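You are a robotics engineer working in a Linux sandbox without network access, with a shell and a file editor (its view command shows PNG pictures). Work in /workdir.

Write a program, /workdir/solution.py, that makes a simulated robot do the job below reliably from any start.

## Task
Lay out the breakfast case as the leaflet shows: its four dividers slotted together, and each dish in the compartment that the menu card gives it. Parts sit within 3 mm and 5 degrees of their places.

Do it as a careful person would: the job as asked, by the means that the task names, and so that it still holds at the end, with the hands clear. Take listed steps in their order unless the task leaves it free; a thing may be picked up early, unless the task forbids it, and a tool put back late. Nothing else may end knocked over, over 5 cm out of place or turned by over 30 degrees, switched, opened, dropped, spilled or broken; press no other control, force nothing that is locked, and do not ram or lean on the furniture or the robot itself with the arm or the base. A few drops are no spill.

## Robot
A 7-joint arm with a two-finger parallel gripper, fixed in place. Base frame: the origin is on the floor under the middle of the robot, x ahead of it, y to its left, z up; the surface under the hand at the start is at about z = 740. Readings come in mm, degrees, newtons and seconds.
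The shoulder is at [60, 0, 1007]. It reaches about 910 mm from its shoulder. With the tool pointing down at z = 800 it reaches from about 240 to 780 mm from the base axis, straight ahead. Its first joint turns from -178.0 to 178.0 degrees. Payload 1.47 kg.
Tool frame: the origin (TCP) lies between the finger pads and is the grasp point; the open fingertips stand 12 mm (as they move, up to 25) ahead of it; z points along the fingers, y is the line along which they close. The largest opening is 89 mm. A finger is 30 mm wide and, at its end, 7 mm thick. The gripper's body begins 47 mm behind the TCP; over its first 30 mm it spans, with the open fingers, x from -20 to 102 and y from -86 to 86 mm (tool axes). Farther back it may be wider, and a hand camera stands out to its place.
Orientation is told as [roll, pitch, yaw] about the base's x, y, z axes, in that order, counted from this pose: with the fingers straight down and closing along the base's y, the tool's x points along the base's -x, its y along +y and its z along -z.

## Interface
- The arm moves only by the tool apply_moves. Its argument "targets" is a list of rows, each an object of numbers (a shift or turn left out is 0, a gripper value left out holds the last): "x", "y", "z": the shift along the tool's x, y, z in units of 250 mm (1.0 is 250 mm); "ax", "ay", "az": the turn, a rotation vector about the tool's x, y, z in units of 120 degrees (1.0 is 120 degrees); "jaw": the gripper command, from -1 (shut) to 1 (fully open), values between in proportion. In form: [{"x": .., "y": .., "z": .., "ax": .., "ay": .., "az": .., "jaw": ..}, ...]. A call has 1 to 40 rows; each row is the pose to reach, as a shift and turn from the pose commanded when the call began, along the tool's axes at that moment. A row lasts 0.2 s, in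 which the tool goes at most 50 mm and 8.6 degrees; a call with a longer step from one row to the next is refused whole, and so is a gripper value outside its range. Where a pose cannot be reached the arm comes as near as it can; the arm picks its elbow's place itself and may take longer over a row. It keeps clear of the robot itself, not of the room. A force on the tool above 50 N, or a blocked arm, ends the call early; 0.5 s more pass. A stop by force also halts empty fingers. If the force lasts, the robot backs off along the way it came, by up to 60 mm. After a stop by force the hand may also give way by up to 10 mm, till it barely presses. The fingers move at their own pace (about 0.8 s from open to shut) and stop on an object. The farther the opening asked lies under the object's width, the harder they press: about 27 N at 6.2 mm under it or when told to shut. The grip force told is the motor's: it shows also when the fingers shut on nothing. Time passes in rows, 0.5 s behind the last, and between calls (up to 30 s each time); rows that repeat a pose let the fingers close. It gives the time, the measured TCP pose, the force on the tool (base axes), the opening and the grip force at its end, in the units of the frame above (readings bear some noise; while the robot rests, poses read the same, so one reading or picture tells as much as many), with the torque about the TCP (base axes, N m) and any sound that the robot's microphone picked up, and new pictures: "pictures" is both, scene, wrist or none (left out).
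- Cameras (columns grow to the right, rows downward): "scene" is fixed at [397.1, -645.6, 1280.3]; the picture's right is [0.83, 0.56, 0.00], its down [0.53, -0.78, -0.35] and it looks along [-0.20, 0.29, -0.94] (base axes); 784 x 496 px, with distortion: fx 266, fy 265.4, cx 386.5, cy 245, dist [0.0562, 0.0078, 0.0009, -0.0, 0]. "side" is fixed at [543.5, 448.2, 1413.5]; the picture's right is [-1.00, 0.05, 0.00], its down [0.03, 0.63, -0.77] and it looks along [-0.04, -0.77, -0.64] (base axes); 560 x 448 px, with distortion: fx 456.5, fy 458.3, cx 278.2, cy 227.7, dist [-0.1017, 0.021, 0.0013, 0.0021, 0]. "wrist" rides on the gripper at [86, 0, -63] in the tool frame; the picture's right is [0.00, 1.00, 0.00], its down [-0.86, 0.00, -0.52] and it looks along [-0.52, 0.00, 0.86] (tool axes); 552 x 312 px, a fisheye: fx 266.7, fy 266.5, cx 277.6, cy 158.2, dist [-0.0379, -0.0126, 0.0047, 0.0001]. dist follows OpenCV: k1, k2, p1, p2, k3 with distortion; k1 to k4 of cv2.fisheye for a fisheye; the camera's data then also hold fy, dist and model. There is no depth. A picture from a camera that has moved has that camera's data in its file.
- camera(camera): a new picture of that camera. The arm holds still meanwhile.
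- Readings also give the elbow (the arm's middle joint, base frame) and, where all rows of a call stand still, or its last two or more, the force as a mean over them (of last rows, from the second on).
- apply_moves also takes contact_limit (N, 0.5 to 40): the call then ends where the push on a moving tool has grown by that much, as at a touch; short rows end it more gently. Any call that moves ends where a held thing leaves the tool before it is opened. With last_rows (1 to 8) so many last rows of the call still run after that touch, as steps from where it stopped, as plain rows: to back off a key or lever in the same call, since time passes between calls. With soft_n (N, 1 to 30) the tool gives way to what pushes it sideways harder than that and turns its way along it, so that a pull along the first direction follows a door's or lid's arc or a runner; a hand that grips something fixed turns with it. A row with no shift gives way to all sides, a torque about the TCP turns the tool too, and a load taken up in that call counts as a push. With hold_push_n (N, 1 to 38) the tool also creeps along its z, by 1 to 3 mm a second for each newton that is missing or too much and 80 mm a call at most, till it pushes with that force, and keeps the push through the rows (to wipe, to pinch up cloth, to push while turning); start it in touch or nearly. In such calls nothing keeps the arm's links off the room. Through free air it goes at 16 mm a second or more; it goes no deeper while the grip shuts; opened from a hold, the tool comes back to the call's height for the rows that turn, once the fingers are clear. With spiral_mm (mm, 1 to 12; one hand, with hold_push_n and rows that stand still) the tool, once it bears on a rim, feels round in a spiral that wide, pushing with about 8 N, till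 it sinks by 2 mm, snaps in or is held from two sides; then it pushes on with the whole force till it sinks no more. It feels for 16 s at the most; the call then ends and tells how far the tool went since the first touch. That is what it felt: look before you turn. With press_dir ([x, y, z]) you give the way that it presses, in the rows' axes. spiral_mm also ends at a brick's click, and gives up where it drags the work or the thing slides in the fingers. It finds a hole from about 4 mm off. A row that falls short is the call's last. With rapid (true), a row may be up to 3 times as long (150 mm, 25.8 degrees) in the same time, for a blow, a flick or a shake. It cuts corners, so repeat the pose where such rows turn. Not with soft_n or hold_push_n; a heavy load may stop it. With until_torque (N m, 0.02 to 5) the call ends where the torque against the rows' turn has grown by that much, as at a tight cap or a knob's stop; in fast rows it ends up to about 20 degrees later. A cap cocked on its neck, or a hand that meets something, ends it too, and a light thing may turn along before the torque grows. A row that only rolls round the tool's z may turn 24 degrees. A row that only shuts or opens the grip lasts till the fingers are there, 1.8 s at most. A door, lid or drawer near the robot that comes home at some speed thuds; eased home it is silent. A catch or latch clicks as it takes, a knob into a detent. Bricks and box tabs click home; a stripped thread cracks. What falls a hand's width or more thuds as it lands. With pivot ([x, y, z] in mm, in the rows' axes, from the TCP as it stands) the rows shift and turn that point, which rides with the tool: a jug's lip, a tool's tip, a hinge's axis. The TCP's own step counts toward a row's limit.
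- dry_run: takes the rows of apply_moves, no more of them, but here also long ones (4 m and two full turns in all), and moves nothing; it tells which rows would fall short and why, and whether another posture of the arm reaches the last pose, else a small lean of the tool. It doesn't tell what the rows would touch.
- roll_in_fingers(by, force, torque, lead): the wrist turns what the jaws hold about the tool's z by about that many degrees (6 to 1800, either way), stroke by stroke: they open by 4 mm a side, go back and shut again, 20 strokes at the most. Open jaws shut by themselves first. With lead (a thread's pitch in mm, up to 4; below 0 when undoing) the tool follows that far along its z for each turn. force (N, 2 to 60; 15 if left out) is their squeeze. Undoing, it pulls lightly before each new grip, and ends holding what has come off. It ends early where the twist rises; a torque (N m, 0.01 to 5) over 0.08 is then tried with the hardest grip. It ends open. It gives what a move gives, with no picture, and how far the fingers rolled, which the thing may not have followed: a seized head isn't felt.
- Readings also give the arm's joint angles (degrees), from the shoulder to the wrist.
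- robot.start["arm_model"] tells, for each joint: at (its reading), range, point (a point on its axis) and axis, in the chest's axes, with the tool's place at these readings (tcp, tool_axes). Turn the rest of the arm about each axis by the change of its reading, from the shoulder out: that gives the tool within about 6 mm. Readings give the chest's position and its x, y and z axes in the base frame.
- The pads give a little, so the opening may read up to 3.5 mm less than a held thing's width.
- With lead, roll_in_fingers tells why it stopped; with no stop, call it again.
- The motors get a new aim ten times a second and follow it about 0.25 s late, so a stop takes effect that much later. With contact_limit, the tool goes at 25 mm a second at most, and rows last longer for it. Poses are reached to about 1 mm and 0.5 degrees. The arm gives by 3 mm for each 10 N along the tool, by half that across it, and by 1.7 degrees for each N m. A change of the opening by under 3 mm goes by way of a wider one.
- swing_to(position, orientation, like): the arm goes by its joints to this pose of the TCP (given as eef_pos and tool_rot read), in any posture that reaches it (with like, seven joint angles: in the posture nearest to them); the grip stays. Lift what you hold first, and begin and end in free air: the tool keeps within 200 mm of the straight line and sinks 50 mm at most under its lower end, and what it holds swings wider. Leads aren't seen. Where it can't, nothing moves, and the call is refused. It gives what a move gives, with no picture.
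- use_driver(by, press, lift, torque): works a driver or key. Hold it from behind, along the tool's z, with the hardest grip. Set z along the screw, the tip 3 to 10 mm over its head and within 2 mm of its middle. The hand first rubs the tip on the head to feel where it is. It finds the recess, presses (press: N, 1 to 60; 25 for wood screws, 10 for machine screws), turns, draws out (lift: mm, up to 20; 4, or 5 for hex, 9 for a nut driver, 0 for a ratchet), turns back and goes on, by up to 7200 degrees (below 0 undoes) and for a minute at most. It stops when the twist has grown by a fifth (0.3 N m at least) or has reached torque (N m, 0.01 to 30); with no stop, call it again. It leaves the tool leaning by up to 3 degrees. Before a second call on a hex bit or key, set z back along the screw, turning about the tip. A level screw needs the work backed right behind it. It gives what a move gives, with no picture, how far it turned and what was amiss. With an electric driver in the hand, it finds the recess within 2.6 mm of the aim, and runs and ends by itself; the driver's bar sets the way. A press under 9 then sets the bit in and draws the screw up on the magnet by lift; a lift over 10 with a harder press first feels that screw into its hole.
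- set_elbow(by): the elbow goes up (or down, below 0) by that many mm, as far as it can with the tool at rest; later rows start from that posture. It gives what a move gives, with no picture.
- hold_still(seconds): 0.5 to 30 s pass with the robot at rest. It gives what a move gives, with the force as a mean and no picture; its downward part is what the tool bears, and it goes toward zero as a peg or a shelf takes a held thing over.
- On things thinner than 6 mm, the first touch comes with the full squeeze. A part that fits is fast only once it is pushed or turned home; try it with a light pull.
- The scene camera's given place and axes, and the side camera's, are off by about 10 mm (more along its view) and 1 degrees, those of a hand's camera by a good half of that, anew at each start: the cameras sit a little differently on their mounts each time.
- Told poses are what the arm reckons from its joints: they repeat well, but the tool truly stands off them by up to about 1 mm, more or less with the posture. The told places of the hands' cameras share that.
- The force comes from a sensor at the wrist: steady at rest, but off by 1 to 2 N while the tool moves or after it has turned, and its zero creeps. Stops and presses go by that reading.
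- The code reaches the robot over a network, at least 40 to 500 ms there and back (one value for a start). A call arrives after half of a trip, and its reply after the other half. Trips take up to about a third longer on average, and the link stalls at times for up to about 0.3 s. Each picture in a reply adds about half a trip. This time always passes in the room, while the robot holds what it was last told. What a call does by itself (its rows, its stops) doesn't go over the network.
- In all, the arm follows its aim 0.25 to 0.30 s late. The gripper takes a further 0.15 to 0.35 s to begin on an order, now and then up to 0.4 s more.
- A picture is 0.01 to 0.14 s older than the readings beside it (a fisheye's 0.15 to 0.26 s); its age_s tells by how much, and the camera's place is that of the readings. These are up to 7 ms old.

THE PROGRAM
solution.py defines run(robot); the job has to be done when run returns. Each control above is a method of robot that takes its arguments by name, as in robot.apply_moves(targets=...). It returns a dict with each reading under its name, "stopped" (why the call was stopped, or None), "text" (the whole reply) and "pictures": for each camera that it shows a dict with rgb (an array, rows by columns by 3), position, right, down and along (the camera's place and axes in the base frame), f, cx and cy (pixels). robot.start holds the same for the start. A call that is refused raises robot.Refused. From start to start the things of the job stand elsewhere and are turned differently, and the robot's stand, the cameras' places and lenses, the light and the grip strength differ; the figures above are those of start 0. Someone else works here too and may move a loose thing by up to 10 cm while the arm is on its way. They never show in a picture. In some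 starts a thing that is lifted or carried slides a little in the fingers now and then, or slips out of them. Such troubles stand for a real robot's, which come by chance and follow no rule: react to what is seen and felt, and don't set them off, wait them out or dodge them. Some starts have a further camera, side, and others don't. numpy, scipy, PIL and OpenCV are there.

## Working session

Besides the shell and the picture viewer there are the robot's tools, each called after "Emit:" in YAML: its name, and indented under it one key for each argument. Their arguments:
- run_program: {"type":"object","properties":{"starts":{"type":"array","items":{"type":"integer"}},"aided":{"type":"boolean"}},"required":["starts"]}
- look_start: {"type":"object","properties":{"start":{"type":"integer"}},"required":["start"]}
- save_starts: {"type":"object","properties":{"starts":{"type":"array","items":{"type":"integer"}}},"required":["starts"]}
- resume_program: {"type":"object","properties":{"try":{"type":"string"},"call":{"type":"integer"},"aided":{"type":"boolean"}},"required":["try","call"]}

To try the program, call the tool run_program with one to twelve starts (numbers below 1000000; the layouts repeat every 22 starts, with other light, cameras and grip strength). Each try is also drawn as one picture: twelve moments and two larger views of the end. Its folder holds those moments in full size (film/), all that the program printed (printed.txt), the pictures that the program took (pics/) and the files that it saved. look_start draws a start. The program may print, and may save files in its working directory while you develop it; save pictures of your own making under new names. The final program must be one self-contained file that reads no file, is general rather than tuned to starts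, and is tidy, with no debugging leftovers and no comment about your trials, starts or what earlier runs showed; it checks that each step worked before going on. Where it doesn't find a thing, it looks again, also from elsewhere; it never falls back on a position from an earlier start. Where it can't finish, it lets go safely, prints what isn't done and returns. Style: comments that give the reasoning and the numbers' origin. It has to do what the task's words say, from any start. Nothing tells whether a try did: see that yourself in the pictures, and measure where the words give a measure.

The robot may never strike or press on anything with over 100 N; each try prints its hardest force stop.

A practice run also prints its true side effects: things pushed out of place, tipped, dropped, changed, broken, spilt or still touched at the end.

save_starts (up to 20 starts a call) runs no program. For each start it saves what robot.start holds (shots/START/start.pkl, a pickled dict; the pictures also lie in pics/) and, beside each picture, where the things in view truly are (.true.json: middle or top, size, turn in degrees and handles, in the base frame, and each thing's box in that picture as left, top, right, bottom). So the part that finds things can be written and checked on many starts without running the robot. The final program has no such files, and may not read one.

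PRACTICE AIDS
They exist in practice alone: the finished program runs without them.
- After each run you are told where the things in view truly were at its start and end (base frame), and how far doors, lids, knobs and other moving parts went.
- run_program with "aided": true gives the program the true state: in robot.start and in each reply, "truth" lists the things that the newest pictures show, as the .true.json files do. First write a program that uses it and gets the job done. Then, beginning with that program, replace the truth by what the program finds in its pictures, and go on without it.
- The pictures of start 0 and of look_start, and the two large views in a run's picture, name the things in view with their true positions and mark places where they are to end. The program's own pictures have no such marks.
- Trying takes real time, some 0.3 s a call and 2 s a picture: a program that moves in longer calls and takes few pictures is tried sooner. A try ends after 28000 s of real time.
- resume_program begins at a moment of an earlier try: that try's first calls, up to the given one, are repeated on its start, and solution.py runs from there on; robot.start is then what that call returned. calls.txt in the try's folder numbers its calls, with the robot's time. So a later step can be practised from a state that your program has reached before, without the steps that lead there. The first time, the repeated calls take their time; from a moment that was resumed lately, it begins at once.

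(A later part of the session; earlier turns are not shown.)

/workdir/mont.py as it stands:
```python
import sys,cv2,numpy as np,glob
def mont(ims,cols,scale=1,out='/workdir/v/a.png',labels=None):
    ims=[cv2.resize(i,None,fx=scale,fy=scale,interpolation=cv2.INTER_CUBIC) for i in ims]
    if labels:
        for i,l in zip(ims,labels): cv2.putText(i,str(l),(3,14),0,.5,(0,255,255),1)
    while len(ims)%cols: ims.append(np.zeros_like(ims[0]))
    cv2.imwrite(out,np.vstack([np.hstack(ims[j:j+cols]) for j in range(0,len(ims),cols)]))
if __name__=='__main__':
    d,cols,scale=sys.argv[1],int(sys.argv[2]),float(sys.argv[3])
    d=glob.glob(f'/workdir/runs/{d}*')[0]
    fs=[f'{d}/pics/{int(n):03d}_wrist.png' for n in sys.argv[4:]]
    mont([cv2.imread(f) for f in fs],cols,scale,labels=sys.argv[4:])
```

View /workdir/v/a.png

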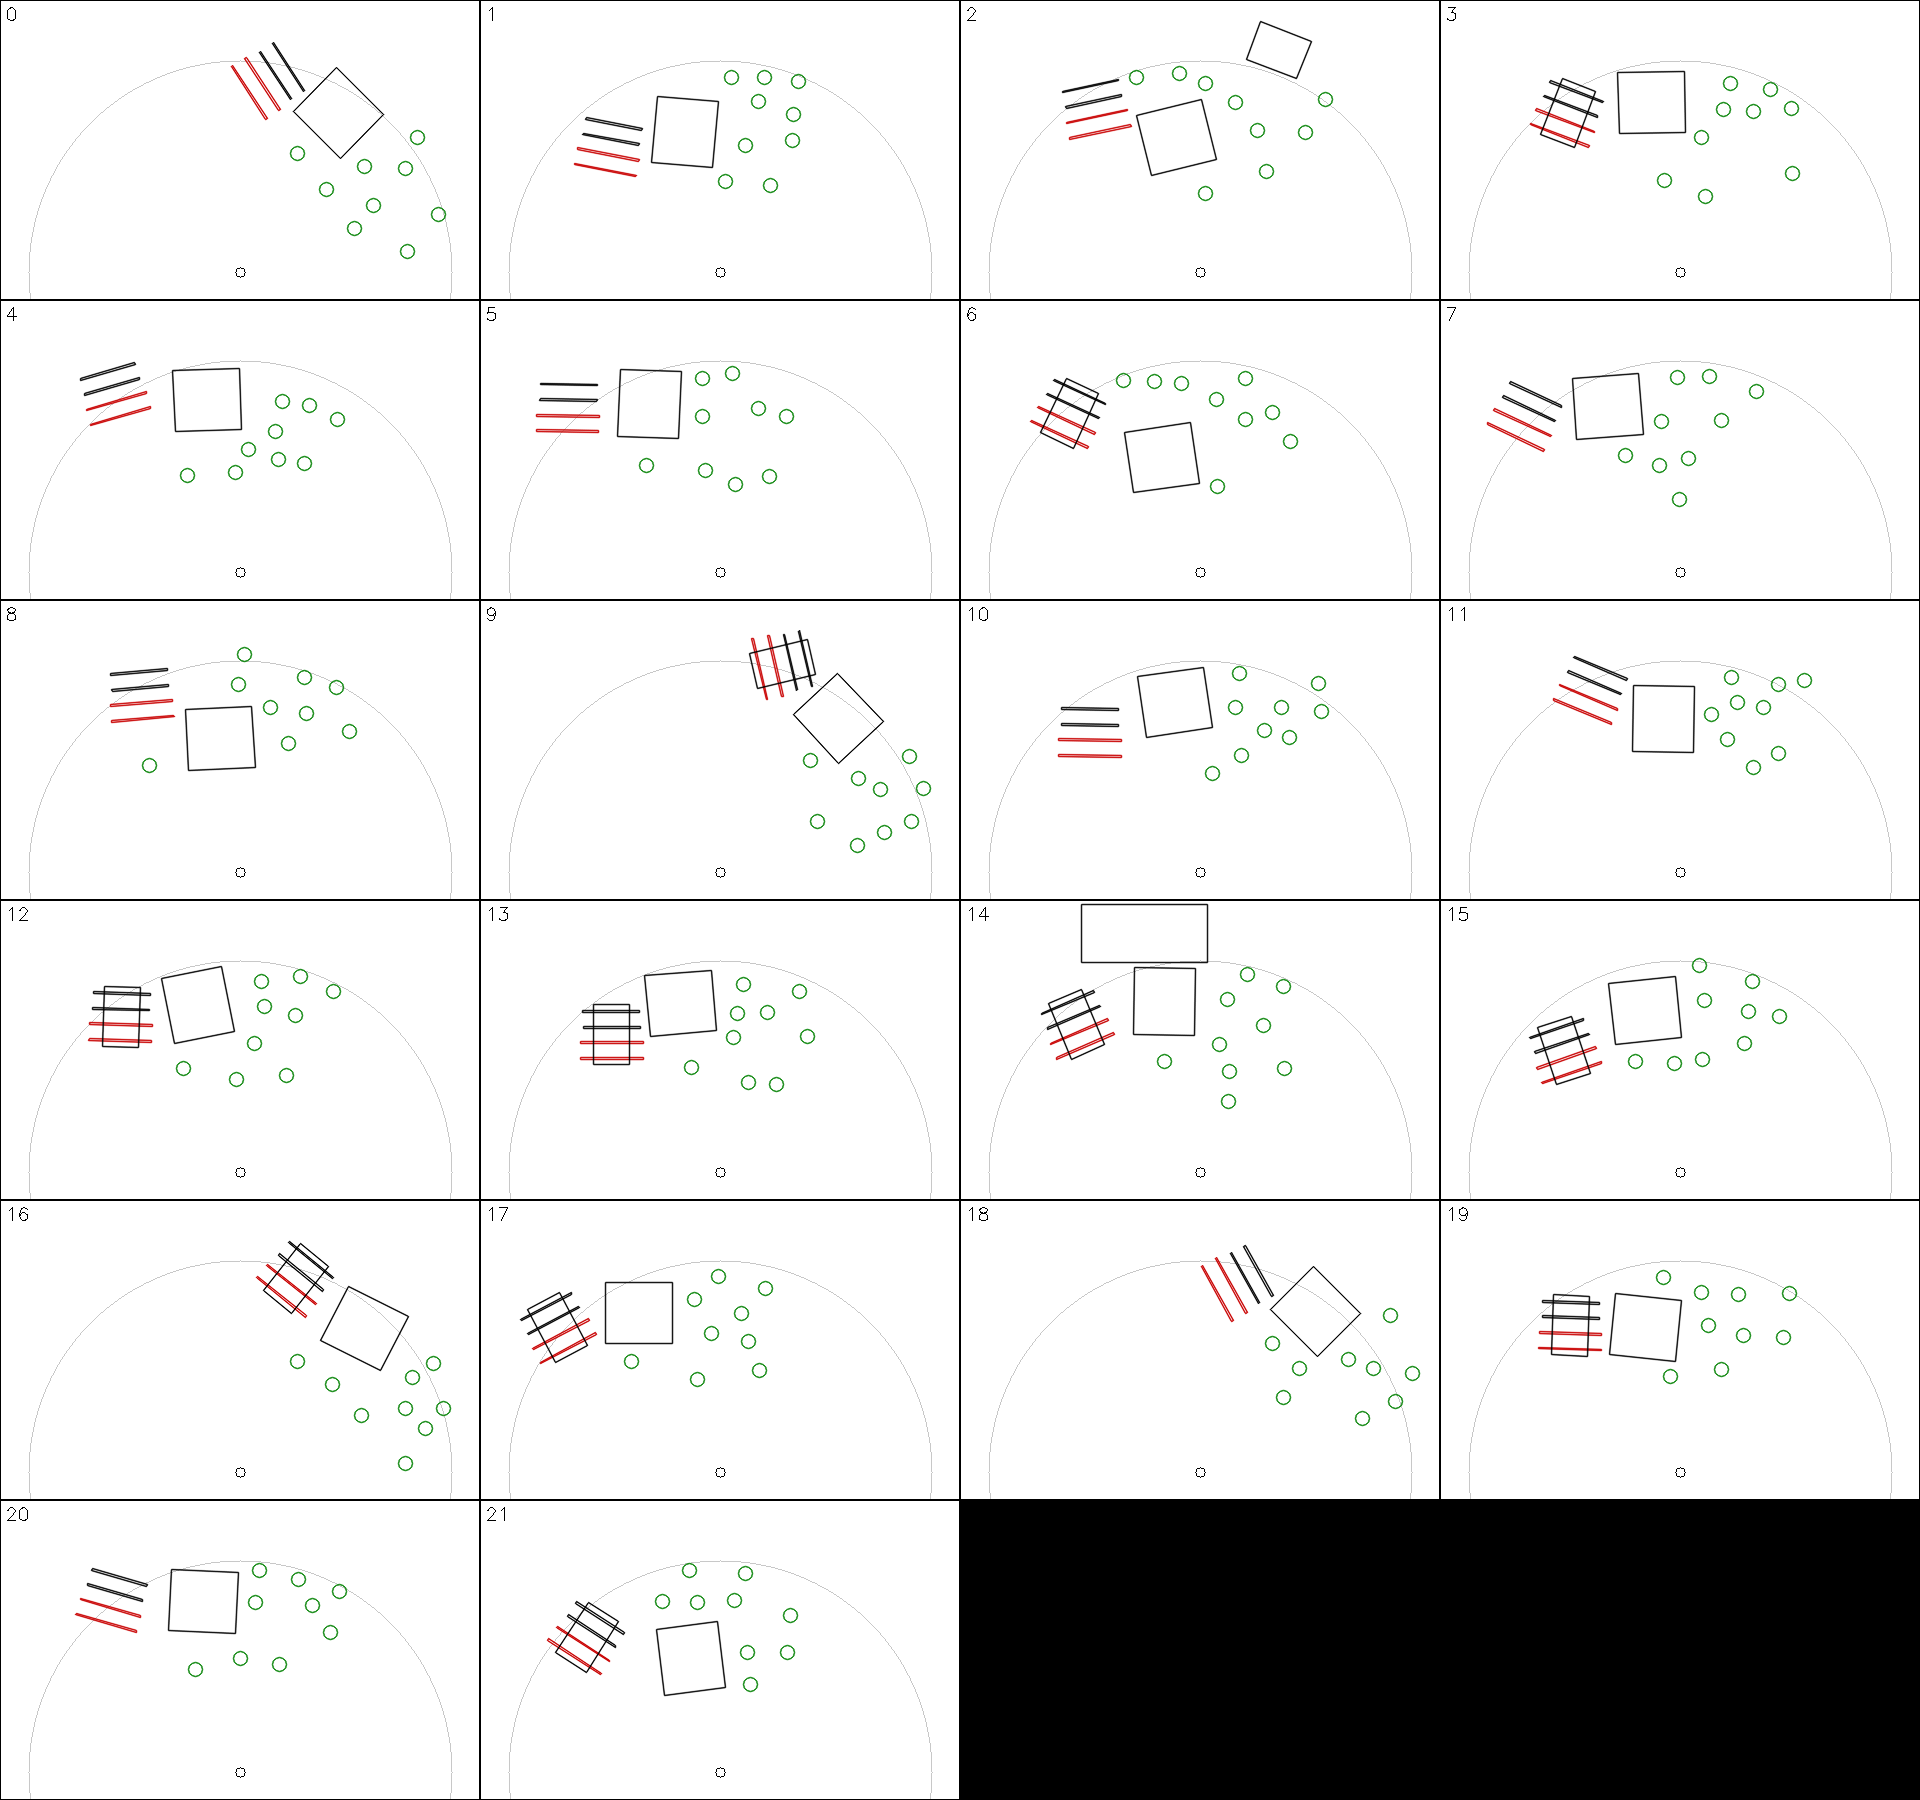

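```bash
cd /workdir; cat > src/xlib.py <<'E'
import numpy as np, cv2, pickle, os
from scipy.spatial.transform import Rotation as Rot
R0=np.diag([-1.,1.,-1.])
def rpy(r,p,y): return Rot.from_euler('xyz',[r,p,y],degrees=True).as_matrix()@R0
def wrap(a): return (a+180)%360-180
def az(p): return np.degrees(np.arctan2(p[1],p[0]-60))
def ud(a): return np.array([np.cos(np.radians(a)),np.sin(np.radians(a)),0])
class Arm:
    def __init__(s,robot):
        s.r=robot; s.last=robot.start; s.log=[('start',None,None,robot.start)]
    @property
    def p(s): return np.array(s.last['eef_pos'],float)
    @property
    def e(s): return np.array(s.last['tool_rot'],float)
    def note(s,tag,p,e,r):
        s.last=r
        print(tag,'t',r['t'],'cmd',np.round(p,1),'err',(s.p-p).round(1),wrap(s.e-e).round(1),'F',r['wrist_force'],'M',r['moment'],'w',r['gripper_width'],r['finger_force'],'q',np.round(r['joint angles']).astype(int).tolist(),r['stopped'] or '')
        s.log.append((tag,p,e,r)); return r
    def swing(s,p,e):
        r=s.r.swing_to(position=[float(x) for x in p],orientation=[float(x) for x in e],like=[float(az(p)),0,0,105,0,75,float(wrap(az(p)+180-e[2]))])
        return s.note('swing',np.array(p),np.array(e),r)
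    def go(s,p=None,e=None,jaw=None,step=40,hold=0,pic=None,tag='',**kw):
        p0,e0=s.p,s.e
        p=p0 if p is None else np.array(p,float); e=e0 if e is None else np.array(e,float)
        t0,t1=wrap(az(p0)+180-e0[2]),wrap(az(p)+180-e[2])
        assert abs(t1)<170,t1
        de=np.array([e[0]-e0[0],e[1]-e0[1],az(p)-az(p0)-(t1-t0)])
        n=int(max(1,np.ceil(np.linalg.norm(p-p0)/step),np.ceil(np.linalg.norm(de)/8.3)))
        Ra=rpy(*e0); rows=[]
        for i in list(range(1,n+1))+[n]*hold:
            a=Ra.T@(p-p0)*i/n/250; b=Rot.from_matrix(Ra.T@rpy(*(e0+de*i/n))).as_rotvec(degrees=True)/120
            row={k:float(v) for k,v in zip(('x','y','z','ax','ay','az'),[*a,*b])}
            if jaw is not None: row['jaw']=float(jaw)
            rows.append(row)
        if pic: kw['pictures']=pic
        r=s.r.apply_moves(targets=rows,**kw)
        s.note(tag,p,e,r)
        assert 'out of reach' not in r['text'], r['text']
        return r
    def save(s): pickle.dump(s.log,open('log.pkl','wb'))
def run(robot):
    a=Arm(robot)
    try: main(a,robot)
    finally: a.save()
E
cat > src/x2.py <<'E'
def main(a,robot):
    T=robot.start['truth']
    case=[t for t in T if 'case' in t['name']][0]; c=np.array(case['centre'])*[1,1,0]
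    dv=sorted([t for t in T if t['name'].endswith('divider')],key=lambda t:np.hypot(t['centre'][0]-60,t['centre'][1]))
    h=np.mean([t['centre'] for t in dv],0)*[1,1,0]
    p=a.p; s=np.sign(robot.start['joint angles'][6])
    print(a.swing(p,[0,0,az(p)+180-s*120])['text'])
    ys=sorted([case['yaw']+90*k for k in range(4)],key=lambda y:-s*wrap(az(c)+180-y))
    ys=[y for y in ys if abs(wrap(az(c)+180-y))<150]
    for y in ys:
        a.go(c+[0,0,930],[0,0,y],pic='wrist',hold=1,tag='case')
        a.go(c+[0,0,830],[0,0,y],pic='wrist',hold=1,tag='case')
        a.go(c+[0,0,790]+ud(y)*60,[0,0,y],pic='wrist',hold=1,tag='casein')
        if abs(wrap(az(c)+180-y))>45: a.go(c+[0,0,830]-ud(y)*110,[0,0,y],pic='wrist',hold=1,tag='caseout')
        a.go(c+[0,0,850],[0,0,y])
    # small moves
    p=c+[0,0,850];e=[0,0,y]
    for d in ([0,0,0],[0,0,0],[.5,0,0],[1,0,0],[1,1,0],[0,0,0],[0,0,0],[0,0,-10],[0,0,-20],[0,0,-30],[0,0,-30]):
        a.go(p+d,e,step=5,tag='small')
    y=min([dv[0]['yaw'],dv[0]['yaw']+180],key=lambda y:abs(wrap(az(h)+180-y)))
    a.go(h+[0,0,900],[0,0,y],pic='both',hold=1,tag='rack')
    for t in dv:
        a.go(np.array(t['centre'])*[1,1,0]+[0,0,830]+ud(y)*30,[0,0,y],pic='wrist',hold=1,tag='rack')
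    g=np.array(dv[1]['centre'])*[1,1,0]
    a.go(g+[0,0,810],[0,0,y],jaw=0,hold=3,pic='wrist',tag='rack')
    print(a.go(g+[0,0,765],[0,0,y],step=3,contact_limit=3,pic='wrist',tag='touch')['text'])
    print(a.go(a.p-ud(az(h))*80,None,step=4,hold_push_n=10,pic='both',tag='drag')['text'])
    print([t for t in a.last['truth'] if 'divider' in t['name']])
    a.go(a.p+[0,0,60],None,pic='both',tag='up')
E
cat src/xlib.py src/x2.py > solution.py
```

```text
(no output)
```

Emit:
run_program:
  starts: [1]
  aided: true

```text
start 1: the program ran to its end; ended at 56 s after 35 calls; force stops 0; side effects: none; picture: runs/006_start1/film.png
truly, at the start (base frame, mm): black lacquer breakfast case middle [527.0, 117.0, 755.0], turned -5.0 degrees; long red divider middle [400.0, 383.0, 761.0], turned -101.0 degrees; short black divider middle [502.0, 363.0, 761.0], turned -101.0 degrees; long red divider middle [451.0, 373.0, 761.0], turned -101.0 degrees; short black divider middle [553.0, 353.0, 761.0], turned -101.0 degrees; brown dish middle [586.0, -246.0, 762.0], turned -160.0 degrees; white dish middle [347.0, -167.0, 762.0], turned -30.0 degrees; teal dish middle [362.0, -19.0, 762.0], turned 84.0 degrees; yellow dish middle [695.0, -262.0, 762.0], turned 110.0 degrees; blue dish middle [482.0, -85.0, 762.0], turned -74.0 degrees; pink dish middle [708.0, -147.0, 762.0], turned -91.0 degrees; purple dish middle [497.0, -243.0, 762.0], turned 154.0 degrees; orange dish middle [707.0, -37.0, 762.0], turned 86.0 degrees; green dish middle [629.0, -128.0, 762.0], turned -160.0 degrees
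truly, at the end (base frame, mm): black lacquer breakfast case middle [527.0, 117.0, 755.0], turned -5.0 degrees; long red divider middle [358.0, 351.0, 761.0], turned -99.0 degrees; short black divider middle [463.0, 335.0, 761.0], turned -99.0 degrees; long red divider middle [411.0, 342.0, 761.0], turned -99.0 degrees; short black divider middle [515.0, 327.0, 761.0], turned -99.0 degrees; brown dish middle [586.0, -246.0, 762.0], turned -160.0 degrees; white dish middle [347.0, -167.0, 762.0], turned -30.0 degrees; teal dish middle [362.0, -19.0, 762.0], turned 84.0 degrees; yellow dish middle [695.0, -262.0, 762.0], turned 110.0 degrees; blue dish middle [482.0, -85.0, 762.0], turned -74.0 degrees; pink dish middle [708.0, -147.0, 762.0], turned -91.0 degrees; purple dish middle [497.0, -243.0, 762.0], turned 154.0 degrees; orange dish middle [707.0, -37.0, 762.0], turned 86.0 degrees; green dish middle [629.0, -128.0, 762.0], turned -160.0 degrees; divider holder middle [437.0, 339.0, 748.0], turned -99.0 degrees
.7 cmd [451. 373. 810.] err [-0.6 -0.4 -0.2] [ 0.   0.  -0.2] F [-0.7, -3.4, -0.9] M [0.53, -0.13, 0.02] w 43.9 0.0 q [21, 27, 25, 111, -16, 45, -24] 
touch t 50.7 cmd [451. 373. 765.] err [ 0.   0.  14.7] [0.  0.  0.3] F [-0.2, 0.5, 0.8] M [-0.03, -0.03, 0.01] w 43.9 0.2 q [22, 31, 24, 111, -18, 42, -23] stopped in row 12: the force on the tool changed by as much as was asked; the commanded pose now lies on the row's line, as far along as the tool got
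t: 50.7
eef_pos: [451.0, 373.0, 779.7]
tool_rot: [0.0, 0.0, -100.7]
wrist_force: [-0.2, 0.5, 0.8]
moment: [-0.03, -0.03, 0.01]
gripper_width: 43.9
finger_force: 0.2
joint angles: [21.6, 30.8, 23.6, 111.3, -18.1, 41.5, -23.4]
elbow: [230.1, 90.0, 1234.1]
joints allow a turn about the tool's z of: [250.0, -180.0]
chest position: [-0.1, -0.1, 1006.9]
chest axes: [[1.0, 0.0, 0.0], [0.0, 1.0, 0.0], [0.0, 0.0, 1.0]]
stopped in row 12: the force on the tool changed by as much as was asked; the commanded pose now lies on the row's line, as far along as the tool got
drag t 55.3 cmd [391.  320.  779.7] err [ 4.9  5.  -0.4] [1.1 0.7 0.3] F [3.8, 4.6, 10.2] M [-0.05, -0.23, 0.11] w 44.7 0.9 q [18, 19, 26, 130, -16, 33, -24] 
t: 55.3
eef_pos: [395.9, 325.0, 779.3]
tool_rot: [1.1, 0.7, -100.4]
wrist_force: [3.8, 4.6, 10.2]
moment: [-0.05, -0.23, 0.11]
gripper_width: 44.7
finger_force: 0.9
joint angles: [17.9, 19.2, 25.8, 129.8, -16.2, 32.6, -23.6]
elbow: [186.9, 65.0, 1268.1]
joints allow a turn about the tool's z of: [250.0, -180.0]
chest position: [-0.2, -0.1, 1006.9]
chest axes: [[1.0, 0.0, 0.0001], [0.0, 1.0, 0.0], [-0.0001, 0.0, 1.0]]
[{'name': 'long red divider', 'centre': [365.0, 356.0, 761.0], 'size': [209.0, 6.0, 26.0], 'yaw': -99.0, 'tilt': 22, 'foot_top_z': [748.0, 774.0]}, {'name': 'short black divider', 'centre': [471.0, 341.0, 761.0], 'size': [190.0, 6.0, 26.0], 'yaw': -98.0, 'tilt': 0, 'foot_top_z': [748.0, 774.0]}, {'name': 'long red divider', 'centre': [418.0, 348.0, 761.0], 'size': [209.0, 6.0, 26.0], 'yaw': -99.0, 'tilt': 5, 'foot_top_z': [748.0, 774.0]}, {'name': 'short black divider', 'centre': [522.0, 333.0, 761.0], 'size': [190.0, 6.0, 26.0], 'yaw': -98.0, 'tilt': 0, 'foot_top_z': [748.0, 774.0]}, {'name': 'divider holder', 'centre': [445.0, 344.0, 748.0], 'size':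 [120.0, 200.0, 16.0], 'yaw': -99.0, 'tilt': 0, 'foot_top_z': [740.0, 756.0]}]
up t 56.4 cmd [395.9 325.  839.3] err [-3.9 -4.  -7.4] [-1.  -0.6 -0.3] F [-0.3, 0.1, -0.1] M [-0.03, -0.03, -0.01] w 43.9 0.1 q [15, 11, 30, 129, -9, 41, -29]
```

```bash
cd /workdir; cut -c1-220 runs/006_start1/printed.txt | head -52; python3 -c "
from mont import *
import pickle
L=pickle.load(open('runs/006_start1/log.pkl','rb'))
g=lambda f:[np.ascontiguousarray(l[3]['pictures']['wrist']['rgb'][::-1,::-1,::-1]) for l in L if f(l[0]) and 'wrist' in l[3]['pictures']]
mont(g(lambda t:t.startswith('case')),3,1.2); mont(g(lambda t:t in ('rack','touch','drag','up')),3,1.2,'v/b.png')
"
```

```text
swing t 2.2 cmd [ 402.3   35.7 1053.1] err [-0.2 -0.3 -0.8] [-0.1  0.1  0. ] F [-0.5, -1.9, -0.5] M [0.29, -0.08, 0.01] w 88.9 0.0 q [7, -26, -1, 128, 0, 78, -120] 
t: 2.2
eef_pos: [402.1, 35.4, 1052.3]
tool_rot: [-0.1, 0.1, -54.0]
wrist_force: [-0.5, -1.9, -0.5]
moment: [0.29, -0.08, 0.01]
gripper_width: 88.9
finger_force: 0.0
joint angles: [6.6, -26.3, -0.6, 128.0, -0.2, 78.4, -120.0]
elbow: [-21.9, -10.0, 1293.1]
chest position: [-0.1, -0.1, 1006.9]
chest axes: [[1.0, 0.0, 0.0], [0.0, 1.0, 0.0], [0.0, 0.0, 1.0]]
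case t 4.0 cmd [527. 117. 930.] err [0.8 0.6 1.3] [ 0.1 -0.2 -0.2] F [-0.8, -3.3, -0.8] M [0.51, -0.13, 0.01] w 88.9 0.1 q [6, 4, 8, 118, -1, 58, -70] 
case t 5.5 cmd [527. 117. 830.] err [-0.4 -0.3 -0.3] [-0.1  0.2  0.3] F [-0.5, -2.9, -0.6] M [0.46, -0.1, 0.03] w 88.9 0.0 q [6, 14, 8, 125, -2, 42, -70] 
casein t 6.7 cmd [521.8  57.2 790. ] err [0.  0.6 0.2] [ 0.2  0.  -0.2] F [-0.9, -3.3, -0.7] M [0.5, -0.15, 0.01] w 88.9 0.1 q [2, 16, 5, 130, -3, 34, -76] 
caseout t 8.6 cmd [536.6 226.6 830. ] err [-0.1 -0.1  0.2] [-0.2  0.   0.3] F [-0.7, -3.7, -0.5] M [0.57, -0.12, 0.01] w 88.9 0.1 q [15, 21, 11, 114, -5, 46, -56] 
 t 9.8 cmd [527. 117. 850.] err [-1.1 -0.3 -0.1] [0.3 0.  0. ] F [-0.9, -3.3, -0.5] M [0.5, -0.14, 0.03] w 88.9 0.0 q [6, 11, 8, 124, -2, 44, -69] 
case t 12.8 cmd [527. 117. 930.] err [1.1 0.  0.3] [ 0.1  0.  -0.2] F [-1.4, -4.2, -0.8] M [0.65, -0.21, 0.01] w 88.9 0.1 q [11, 5, 3, 118, 0, 58, 20] 
case t 14.3 cmd [527. 117. 830.] err [-0.4  0.8 -0.5] [ 0.1 -0.1 -0.1] F [-1.2, -4.4, -0.8] M [0.68, -0.2, 0.02] w 88.9 0.0 q [11, 14, 3, 125, -1, 42, 20] 
casein t 15.5 cmd [467.2 122.2 790. ] err [-0.1 -0.5  0.3] [-0.3  0.  -0.1] F [-1.2, -4.6, -1.1] M [0.7, -0.18, 0.01] w 88.9 0.0 q [12, 10, 4, 138, -1, 32, 22] 
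 t 16.8 cmd [527. 117. 850.] err [ 0.1  0.5 -0.2] [ 0.1 -0.1 -0.1] F [-1.2, -4.3, -1.1] M [0.67, -0.19, 0.01] w 88.9 0.1 q [11, 11, 3, 124, -1, 45, 20] 
case t 19.8 cmd [527. 117. 930.] err [ 0.   0.3 -0.1] [-0.2 -0.2  0.3] F [-0.7, -3.3, -0.7] M [0.51, -0.11, 0.01] w 88.9 0.0 q [16, 4, -2, 118, 0, 57, 109] 
case t 21.2 cmd [527. 117. 830.] err [ 0.2 -0.4  0.4] [ 0.1  0.4 -0.2] F [-0.7, -2.9, -0.5] M [0.45, -0.12, 0.02] w 88.9 0.1 q [16, 14, -2, 124, 0, 42, 109] 
casein t 22.5 cmd [532.2 176.8 790. ] err [-0.9  0.5  0.1] [-0.1 -0.1  0.2] F [-0.4, -3.2, -0.8] M [0.49, -0.08, 0.01] w 88.9 0.0 q [21, 22, 0, 121, 0, 38, 115] 
caseout t 24.4 cmd [517.4   7.4 830. ] err [ 0.7 -0.9 -0.4] [0.2 0.  0. ] F [0.0, -3.0, 0.0] M [0.46, -0.04, 0.01] w 88.9 0.0 q [8, 10, -7, 130, 2, 41, 94] 
 t 25.7 cmd [527. 117. 850.] err [-0.5  0.4  0.4] [0.2 0.1 0. ] F [-0.7, -3.2, -0.6] M [0.49, -0.12, 0.0] w 88.9 0.0 q [16, 11, -2, 124, 0, 45, 109] 
small t 26.5 cmd [527. 117. 850.] err [ 0.2 -0.9 -0.6] [-0.4 -0.4  0. ] F [-0.7, -3.5, -0.4] M [0.54, -0.11, 0.01] w 88.9 0.2 q [16, 11, -2, 124, 1, 44, 108] 
small t 27.3 cmd [527. 117. 850.] err [-0.8  0.6  0.3] [0.2 0.  0. ] F [-0.6, -2.9, -0.4] M [0.45, -0.1, 0.01] w 88.9 0.1 q [16, 11, -2, 124, 1, 45, 109] 
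small t 28.1 cmd [527.5 117.  850. ] err [1.  0.2 0.2] [0.2 0.  0. ] F [-0.7, -3.0, -0.9] M [0.46, -0.13, 0.02] w 88.9 0.0 q [16, 12, -2, 123, 1, 45, 109] 
small t 28.9 cmd [528. 117. 850.] err [-0.3  0.4 -0.7] [-0.3  0.1  0. ] F [-0.8, -3.2, -0.7] M [0.49, -0.13, 0.01] w 88.9 0.1 q [16, 11, -2, 124, 0, 44, 109] 
small t 29.7 cmd [528. 118. 850.] err [-0.8 -0.7  0.5] [ 0.2  0.  -0.1] F [-1.0, -3.0, -0.4] M [0.47, -0.16, 0.0] w 88.9 0.1 q [16, 11, -2, 124, 1, 45, 109] 
small t 30.6 cmd [527. 117. 850.] err [ 0.6  0.6 -0.5] [-0.3  0.1  0. ] F [-0.9, -3.1, -0.7] M [0.47, -0.15, 0.01] w 88.9 0.0 q [16, 11, -2, 124, 0, 44, 109] 
small t 31.4 cmd [527. 117. 850.] err [ 0.1 -0.7  0.4] [ 0.2  0.  -0.1] F [-0.8, -3.1, -0.7] M [0.48, -0.14, 0.01] w 88.9 0.1 q [16, 11, -2, 124, 1, 45, 108] 
small t 32.6 cmd [527. 117. 840.] err [-0.3  0.7 -0.4] [0.2 0.  0. ] F [-0.9, -2.9, -0.3] M [0.45, -0.15, 0.01] w 88.9 0.0 q [16, 12, -2, 124, 1, 44, 109] 
small t 33.6 cmd [527. 117. 830.] err [ 0.5 -0.2  0.7] [-0.3  0.1  0.1] F [-0.9, -3.3, -0.6] M [0.5, -0.15, 0.01] w 88.9 0.0 q [16, 13, -2, 125, 0, 42, 109] 
small t 34.8 cmd [527. 117. 820.] err [-0.2 -0.2 -0.6] [0.1 0.  0. ] F [-0.9, -2.7, -0.6] M [0.43, -0.13, 0.01] w 88.9 0.1 q [16, 15, -2, 125, 1, 40, 108] 
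small t 35.6 cmd [527. 117. 820.] err [-0.5 -0.2  0.5] [0.1 0.  0. ] F [-1.0, -3.1, -0.7] M [0.47, -0.15, 0.0] w 88.9 0.0 q [16, 14, -2, 125, 1, 41, 108] 
rack t 40.6 cmd [476.5 368.  900. ] err [-0.2  0.2 -0.1] [0.2 0.1 0. ] F [-0.9, -3.6, -0.8] M [0.55, -0.13, 0.01] w 88.9 0.1 q [17, 22, 28, 102, -12, 58, -30] 
rack t 42.1 cmd [394.3 353.6 830. ] err [-0.2 -0.2  0.3] [0.1 0.  0. ] F [-0.8, -3.7, -0.6] M [0.58, -0.13, 0.01] w 88.9 0.0 q [18, 16, 29, 123, -12, 43, -24] 
rack t 43.4 cmd [445.3 343.6 830. ] err [ 0.9 -0.5 -0.9] [-0.1  0.   0. ] F [-1.2, -3.7, -0.5] M [0.56, -0.18, 0.01] w 88.9 0.0 q [16, 21, 27, 116, -13, 45, -28] 
rack t 44.6 cmd [496.3 333.6 830. ] err [-0.4  0.6  0.2] [0. 0. 0.] F [-0.7, -3.1, -0.9] M [0.49, -0.11, 0.01] w 88.9 0.0 q [15, 27, 25, 108, -14, 48, -32] 
rack t 45.8 cmd [547.3 323.6 830. ] err [ 0.5 -0.3  0.5] [-0.1  0.   0. ] F [-0.9, -3.3, -0.6] M [0.51, -0.14, 0.01] w 88.9 0.0 q [14, 33, 23, 98, -15, 52, -36] 
rack t 47.7 cmd [451. 373. 810.] err [-0.6 -0.4 -0.2] [ 0.   0.  -0.2] F [-0.7, -3.4, -0.9] M [0.53, -0.13, 0.02] w 43.9 0.0 q [21, 27, 25, 111, -16, 45, -24] 
touch t 50.7 cmd [451. 373. 765.] err [ 0.   0.  14.7] [0.  0.  0.3] F [-0.2, 0.5, 0.8] M [-0.03, -0.03, 0.01] w 43.9 0.2 q [22, 31, 24, 111, -18, 42, -23] stopped in row 12: the force on the tool changed by as much as w
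t: 50.7
eef_pos: [451.0, 373.0, 779.7]
tool_rot: [0.0, 0.0, -100.7]
wrist_force: [-0.2, 0.5, 0.8]
moment: [-0.03, -0.03, 0.01]
gripper_width: 43.9
finger_force: 0.2
joint angles: [21.6, 30.8, 23.6, 111.3, -18.1, 41.5, -23.4]
```

View /workdir/v/a.png

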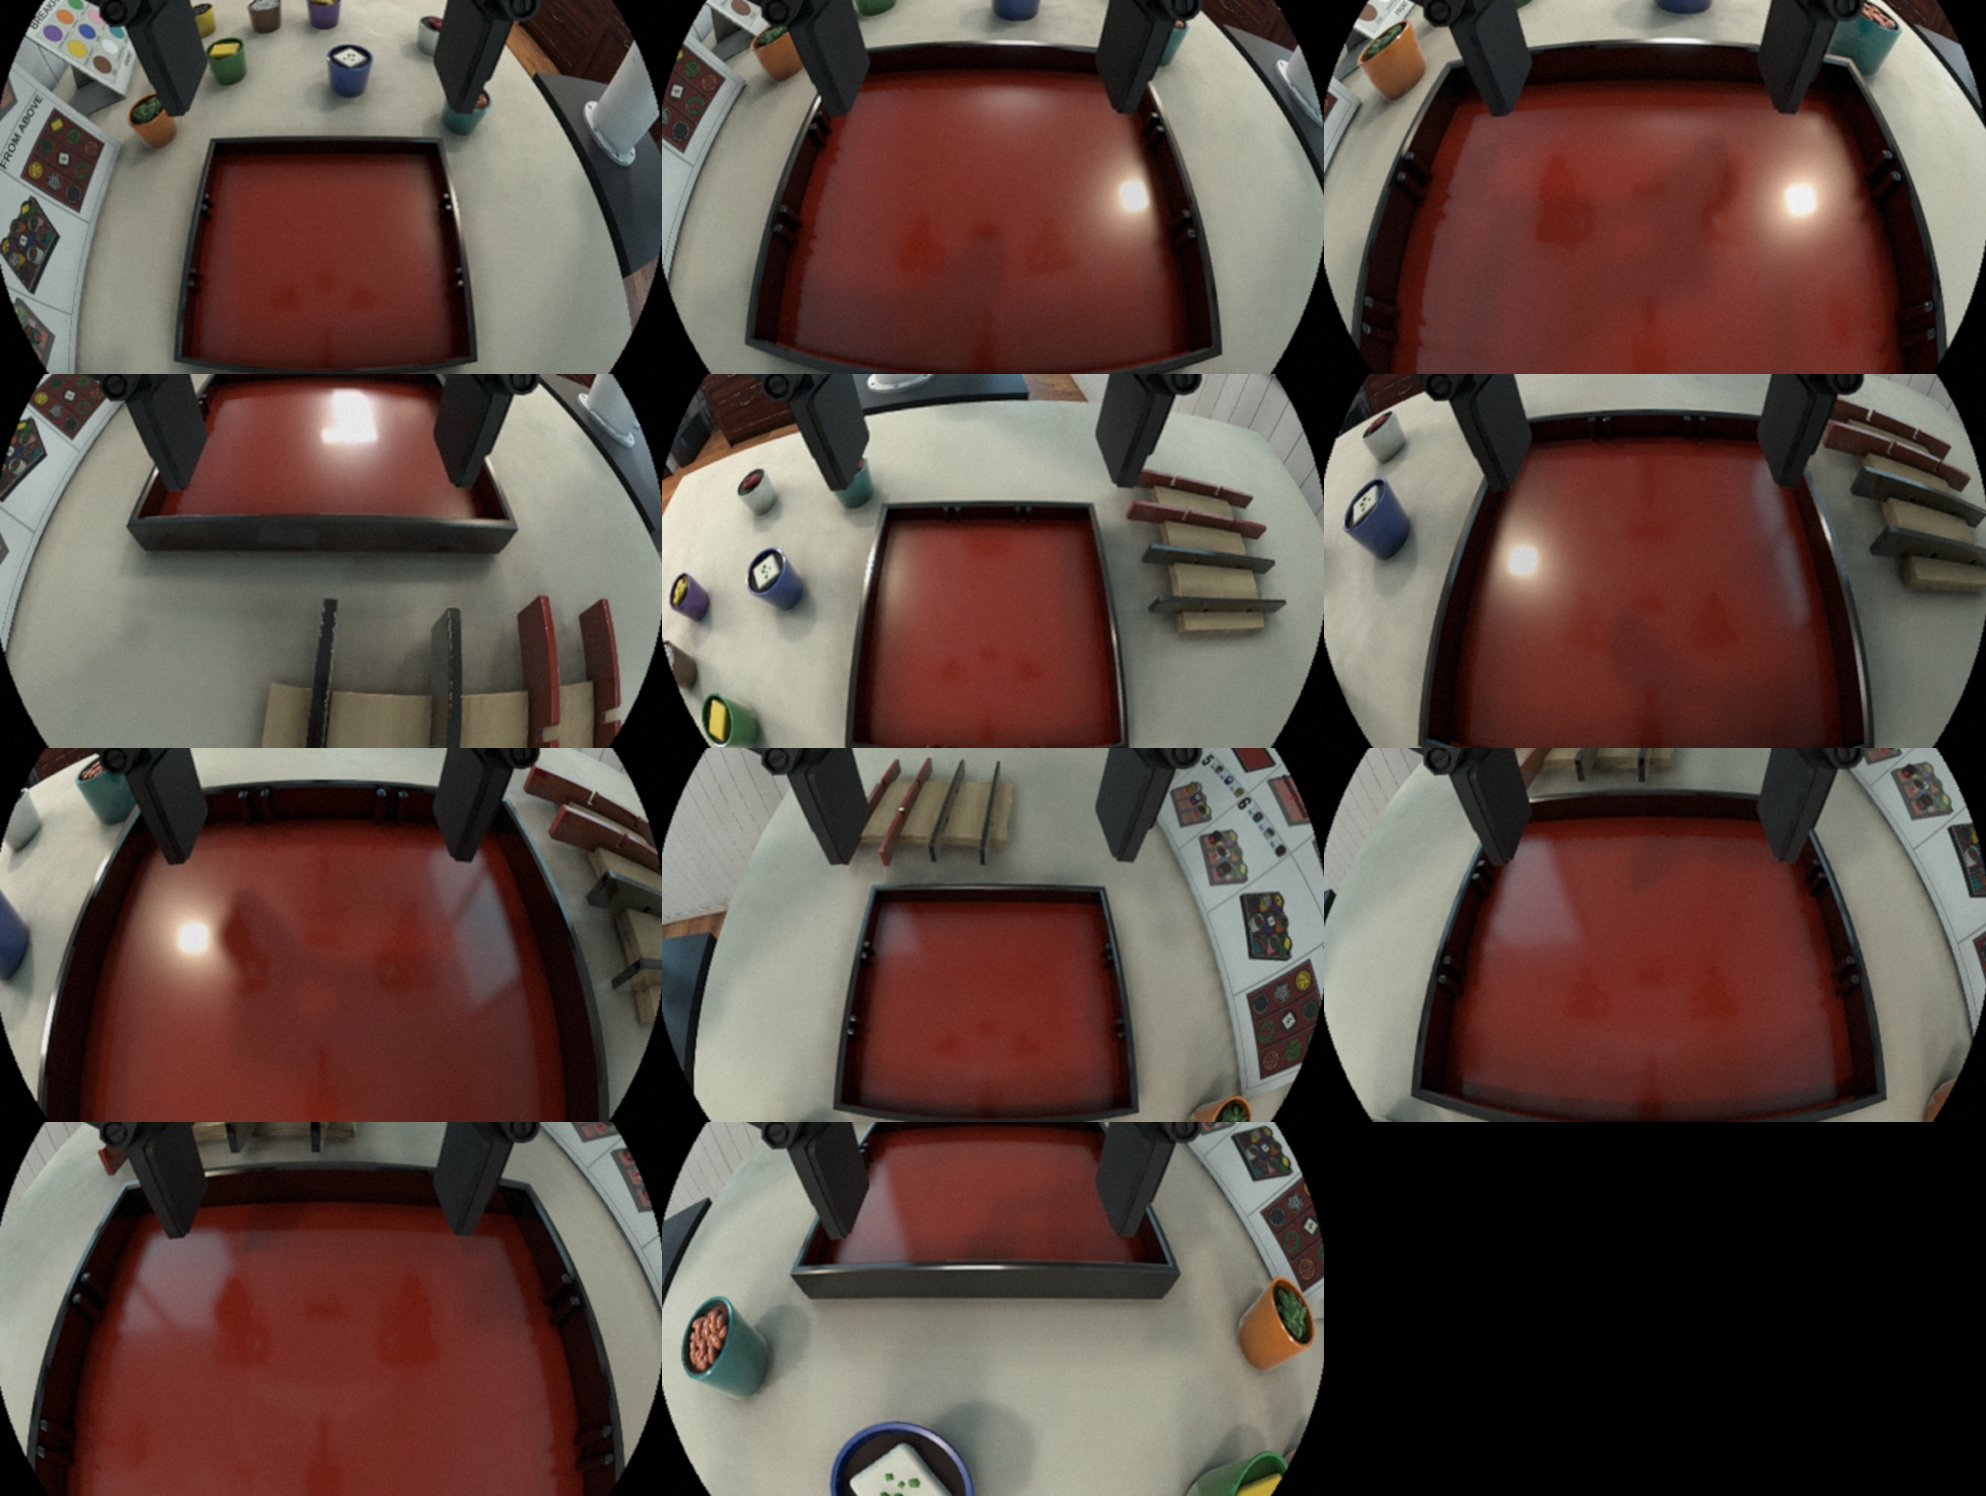

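View /workdir/v/b.png

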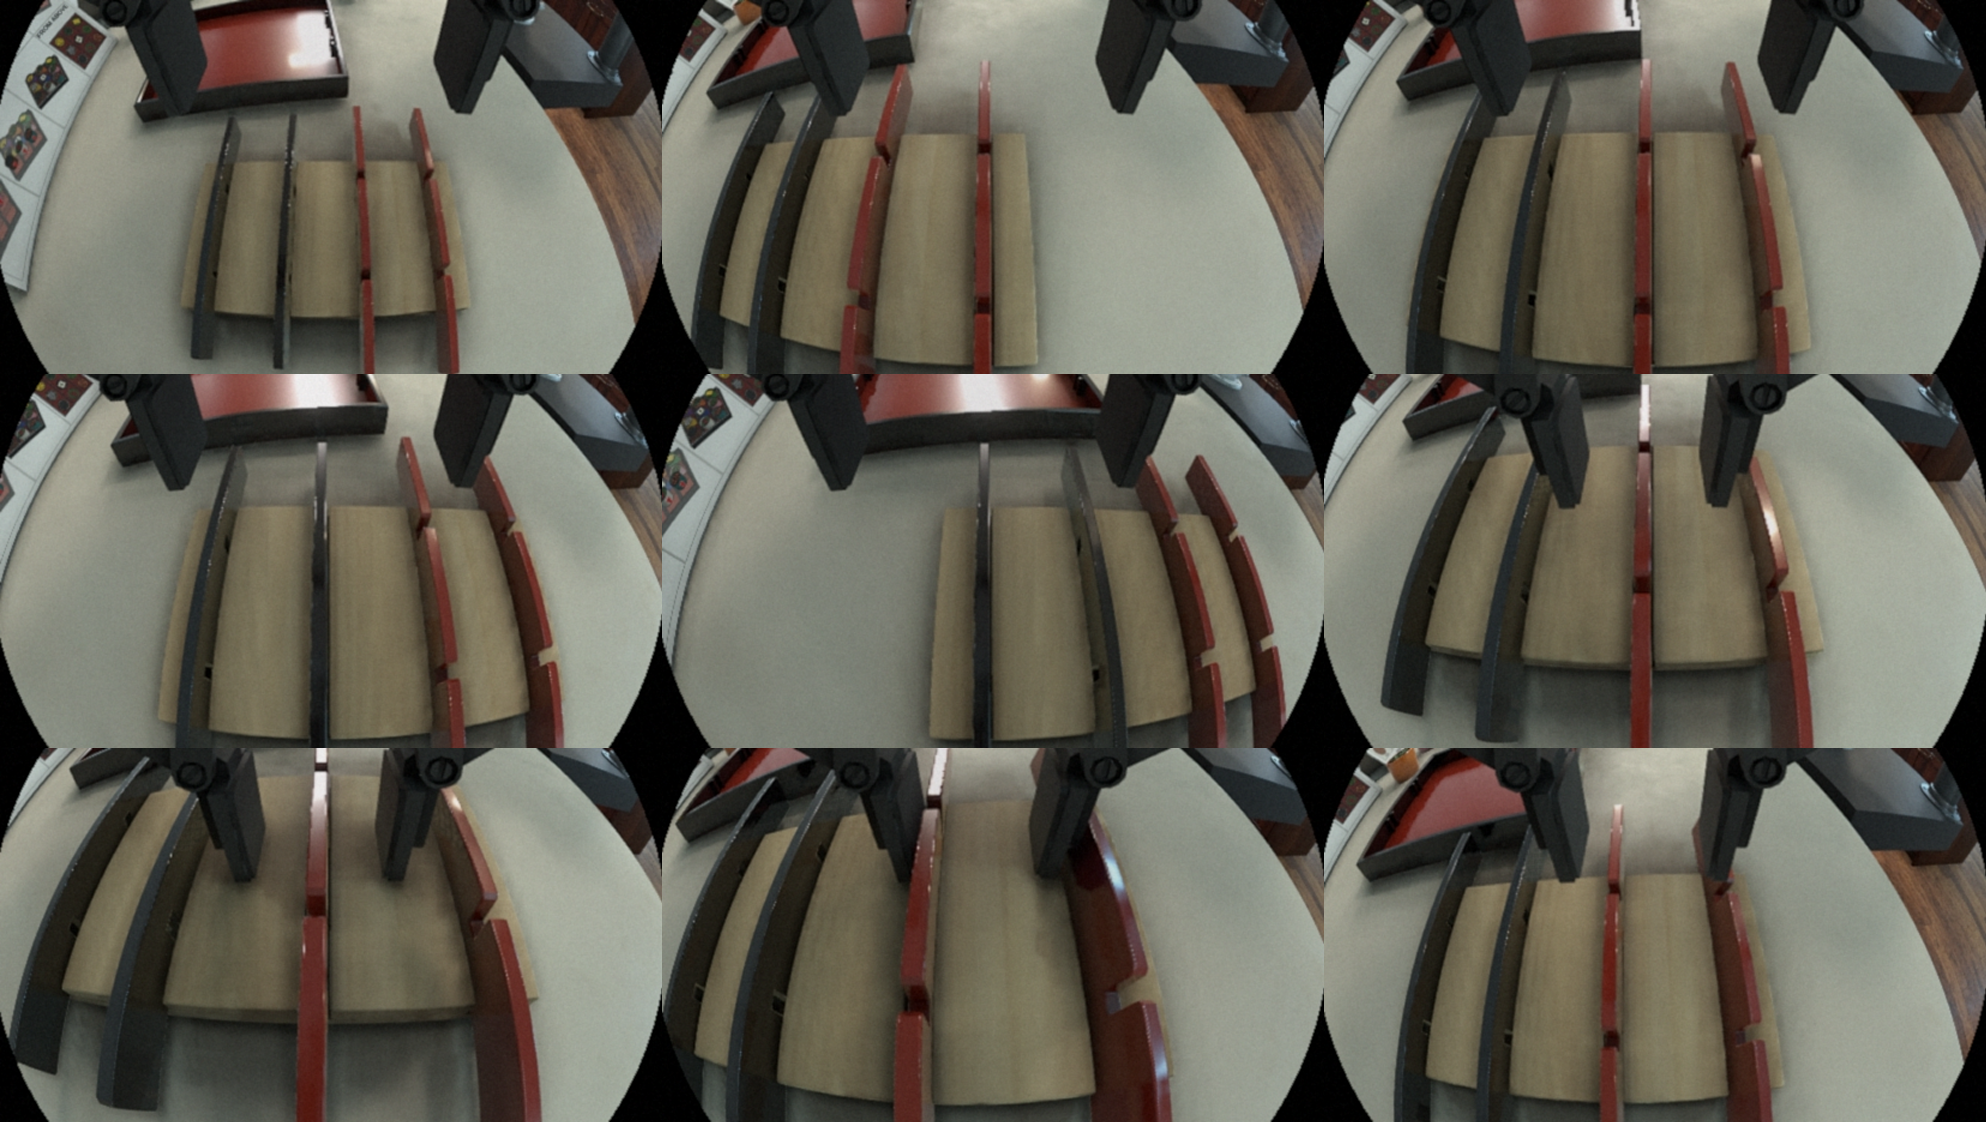

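```bash
cd /workdir; cat > src/x3.py <<'E'
def main(a,robot):
    p=np.array([527,117,900.]); e=np.array([0,0,-95.])
    a.swing(p,e); R=rpy(*e)
    cmd=p.copy()
    def mv(d,n=1,hold=0,tag='',**kw):
        nonlocal cmd
        d=np.array(d,float); q=R.T@d/250
        rows=[dict(x=float(q[0]*i/n),y=float(q[1]*i/n),z=float(q[2]*i/n)) for i in list(range(1,n+1))+[n]*hold]
        r=robot.apply_moves(targets=rows,**kw); cmd=cmd+d
        print(tag,r['t'],d,n,hold,'err',(r['eef_pos']-cmd).round(1),r['tool_rot'],r['joint angles'],r['wrist_force'],r['moment'],r['stopped'] or '')
    for i in range(3): mv([0,0,0])
    print(robot.hold_still(seconds=3)['text'])
    for i in range(10): mv([.2,0,0])
    for i in range(10): mv([-.2,0,0])
    for i in range(10): mv([0,.2,0])
    for i in range(10): mv([0,-.2,0])
    for i in range(10): mv([0,0,-2])
    for i in range(5): mv([0,0,-5],5,2)
    mv([0,0,45],2)
    for i in range(10): mv([0,0,-2],contact_limit=3,tag='cl')
    for i in range(5): mv([0,0,-5],5,2,contact_limit=3,tag='cl')
    for i in range(10): mv([0,.2,0],contact_limit=3,tag='cl')
    for i in range(3):
        mv([0,0,45],2);mv([0,0,-45],2)
    print(robot.set_elbow(by=100)['text'])
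    print(robot.dry_run(targets=[dict(y=.5),dict(y=1),dict(y=1.2)]))
    r=robot.camera(camera='wrist');print(r['text'],r.keys())
E
cat src/xlib.py src/x3.py > solution.py
```

```text
(no output)
```

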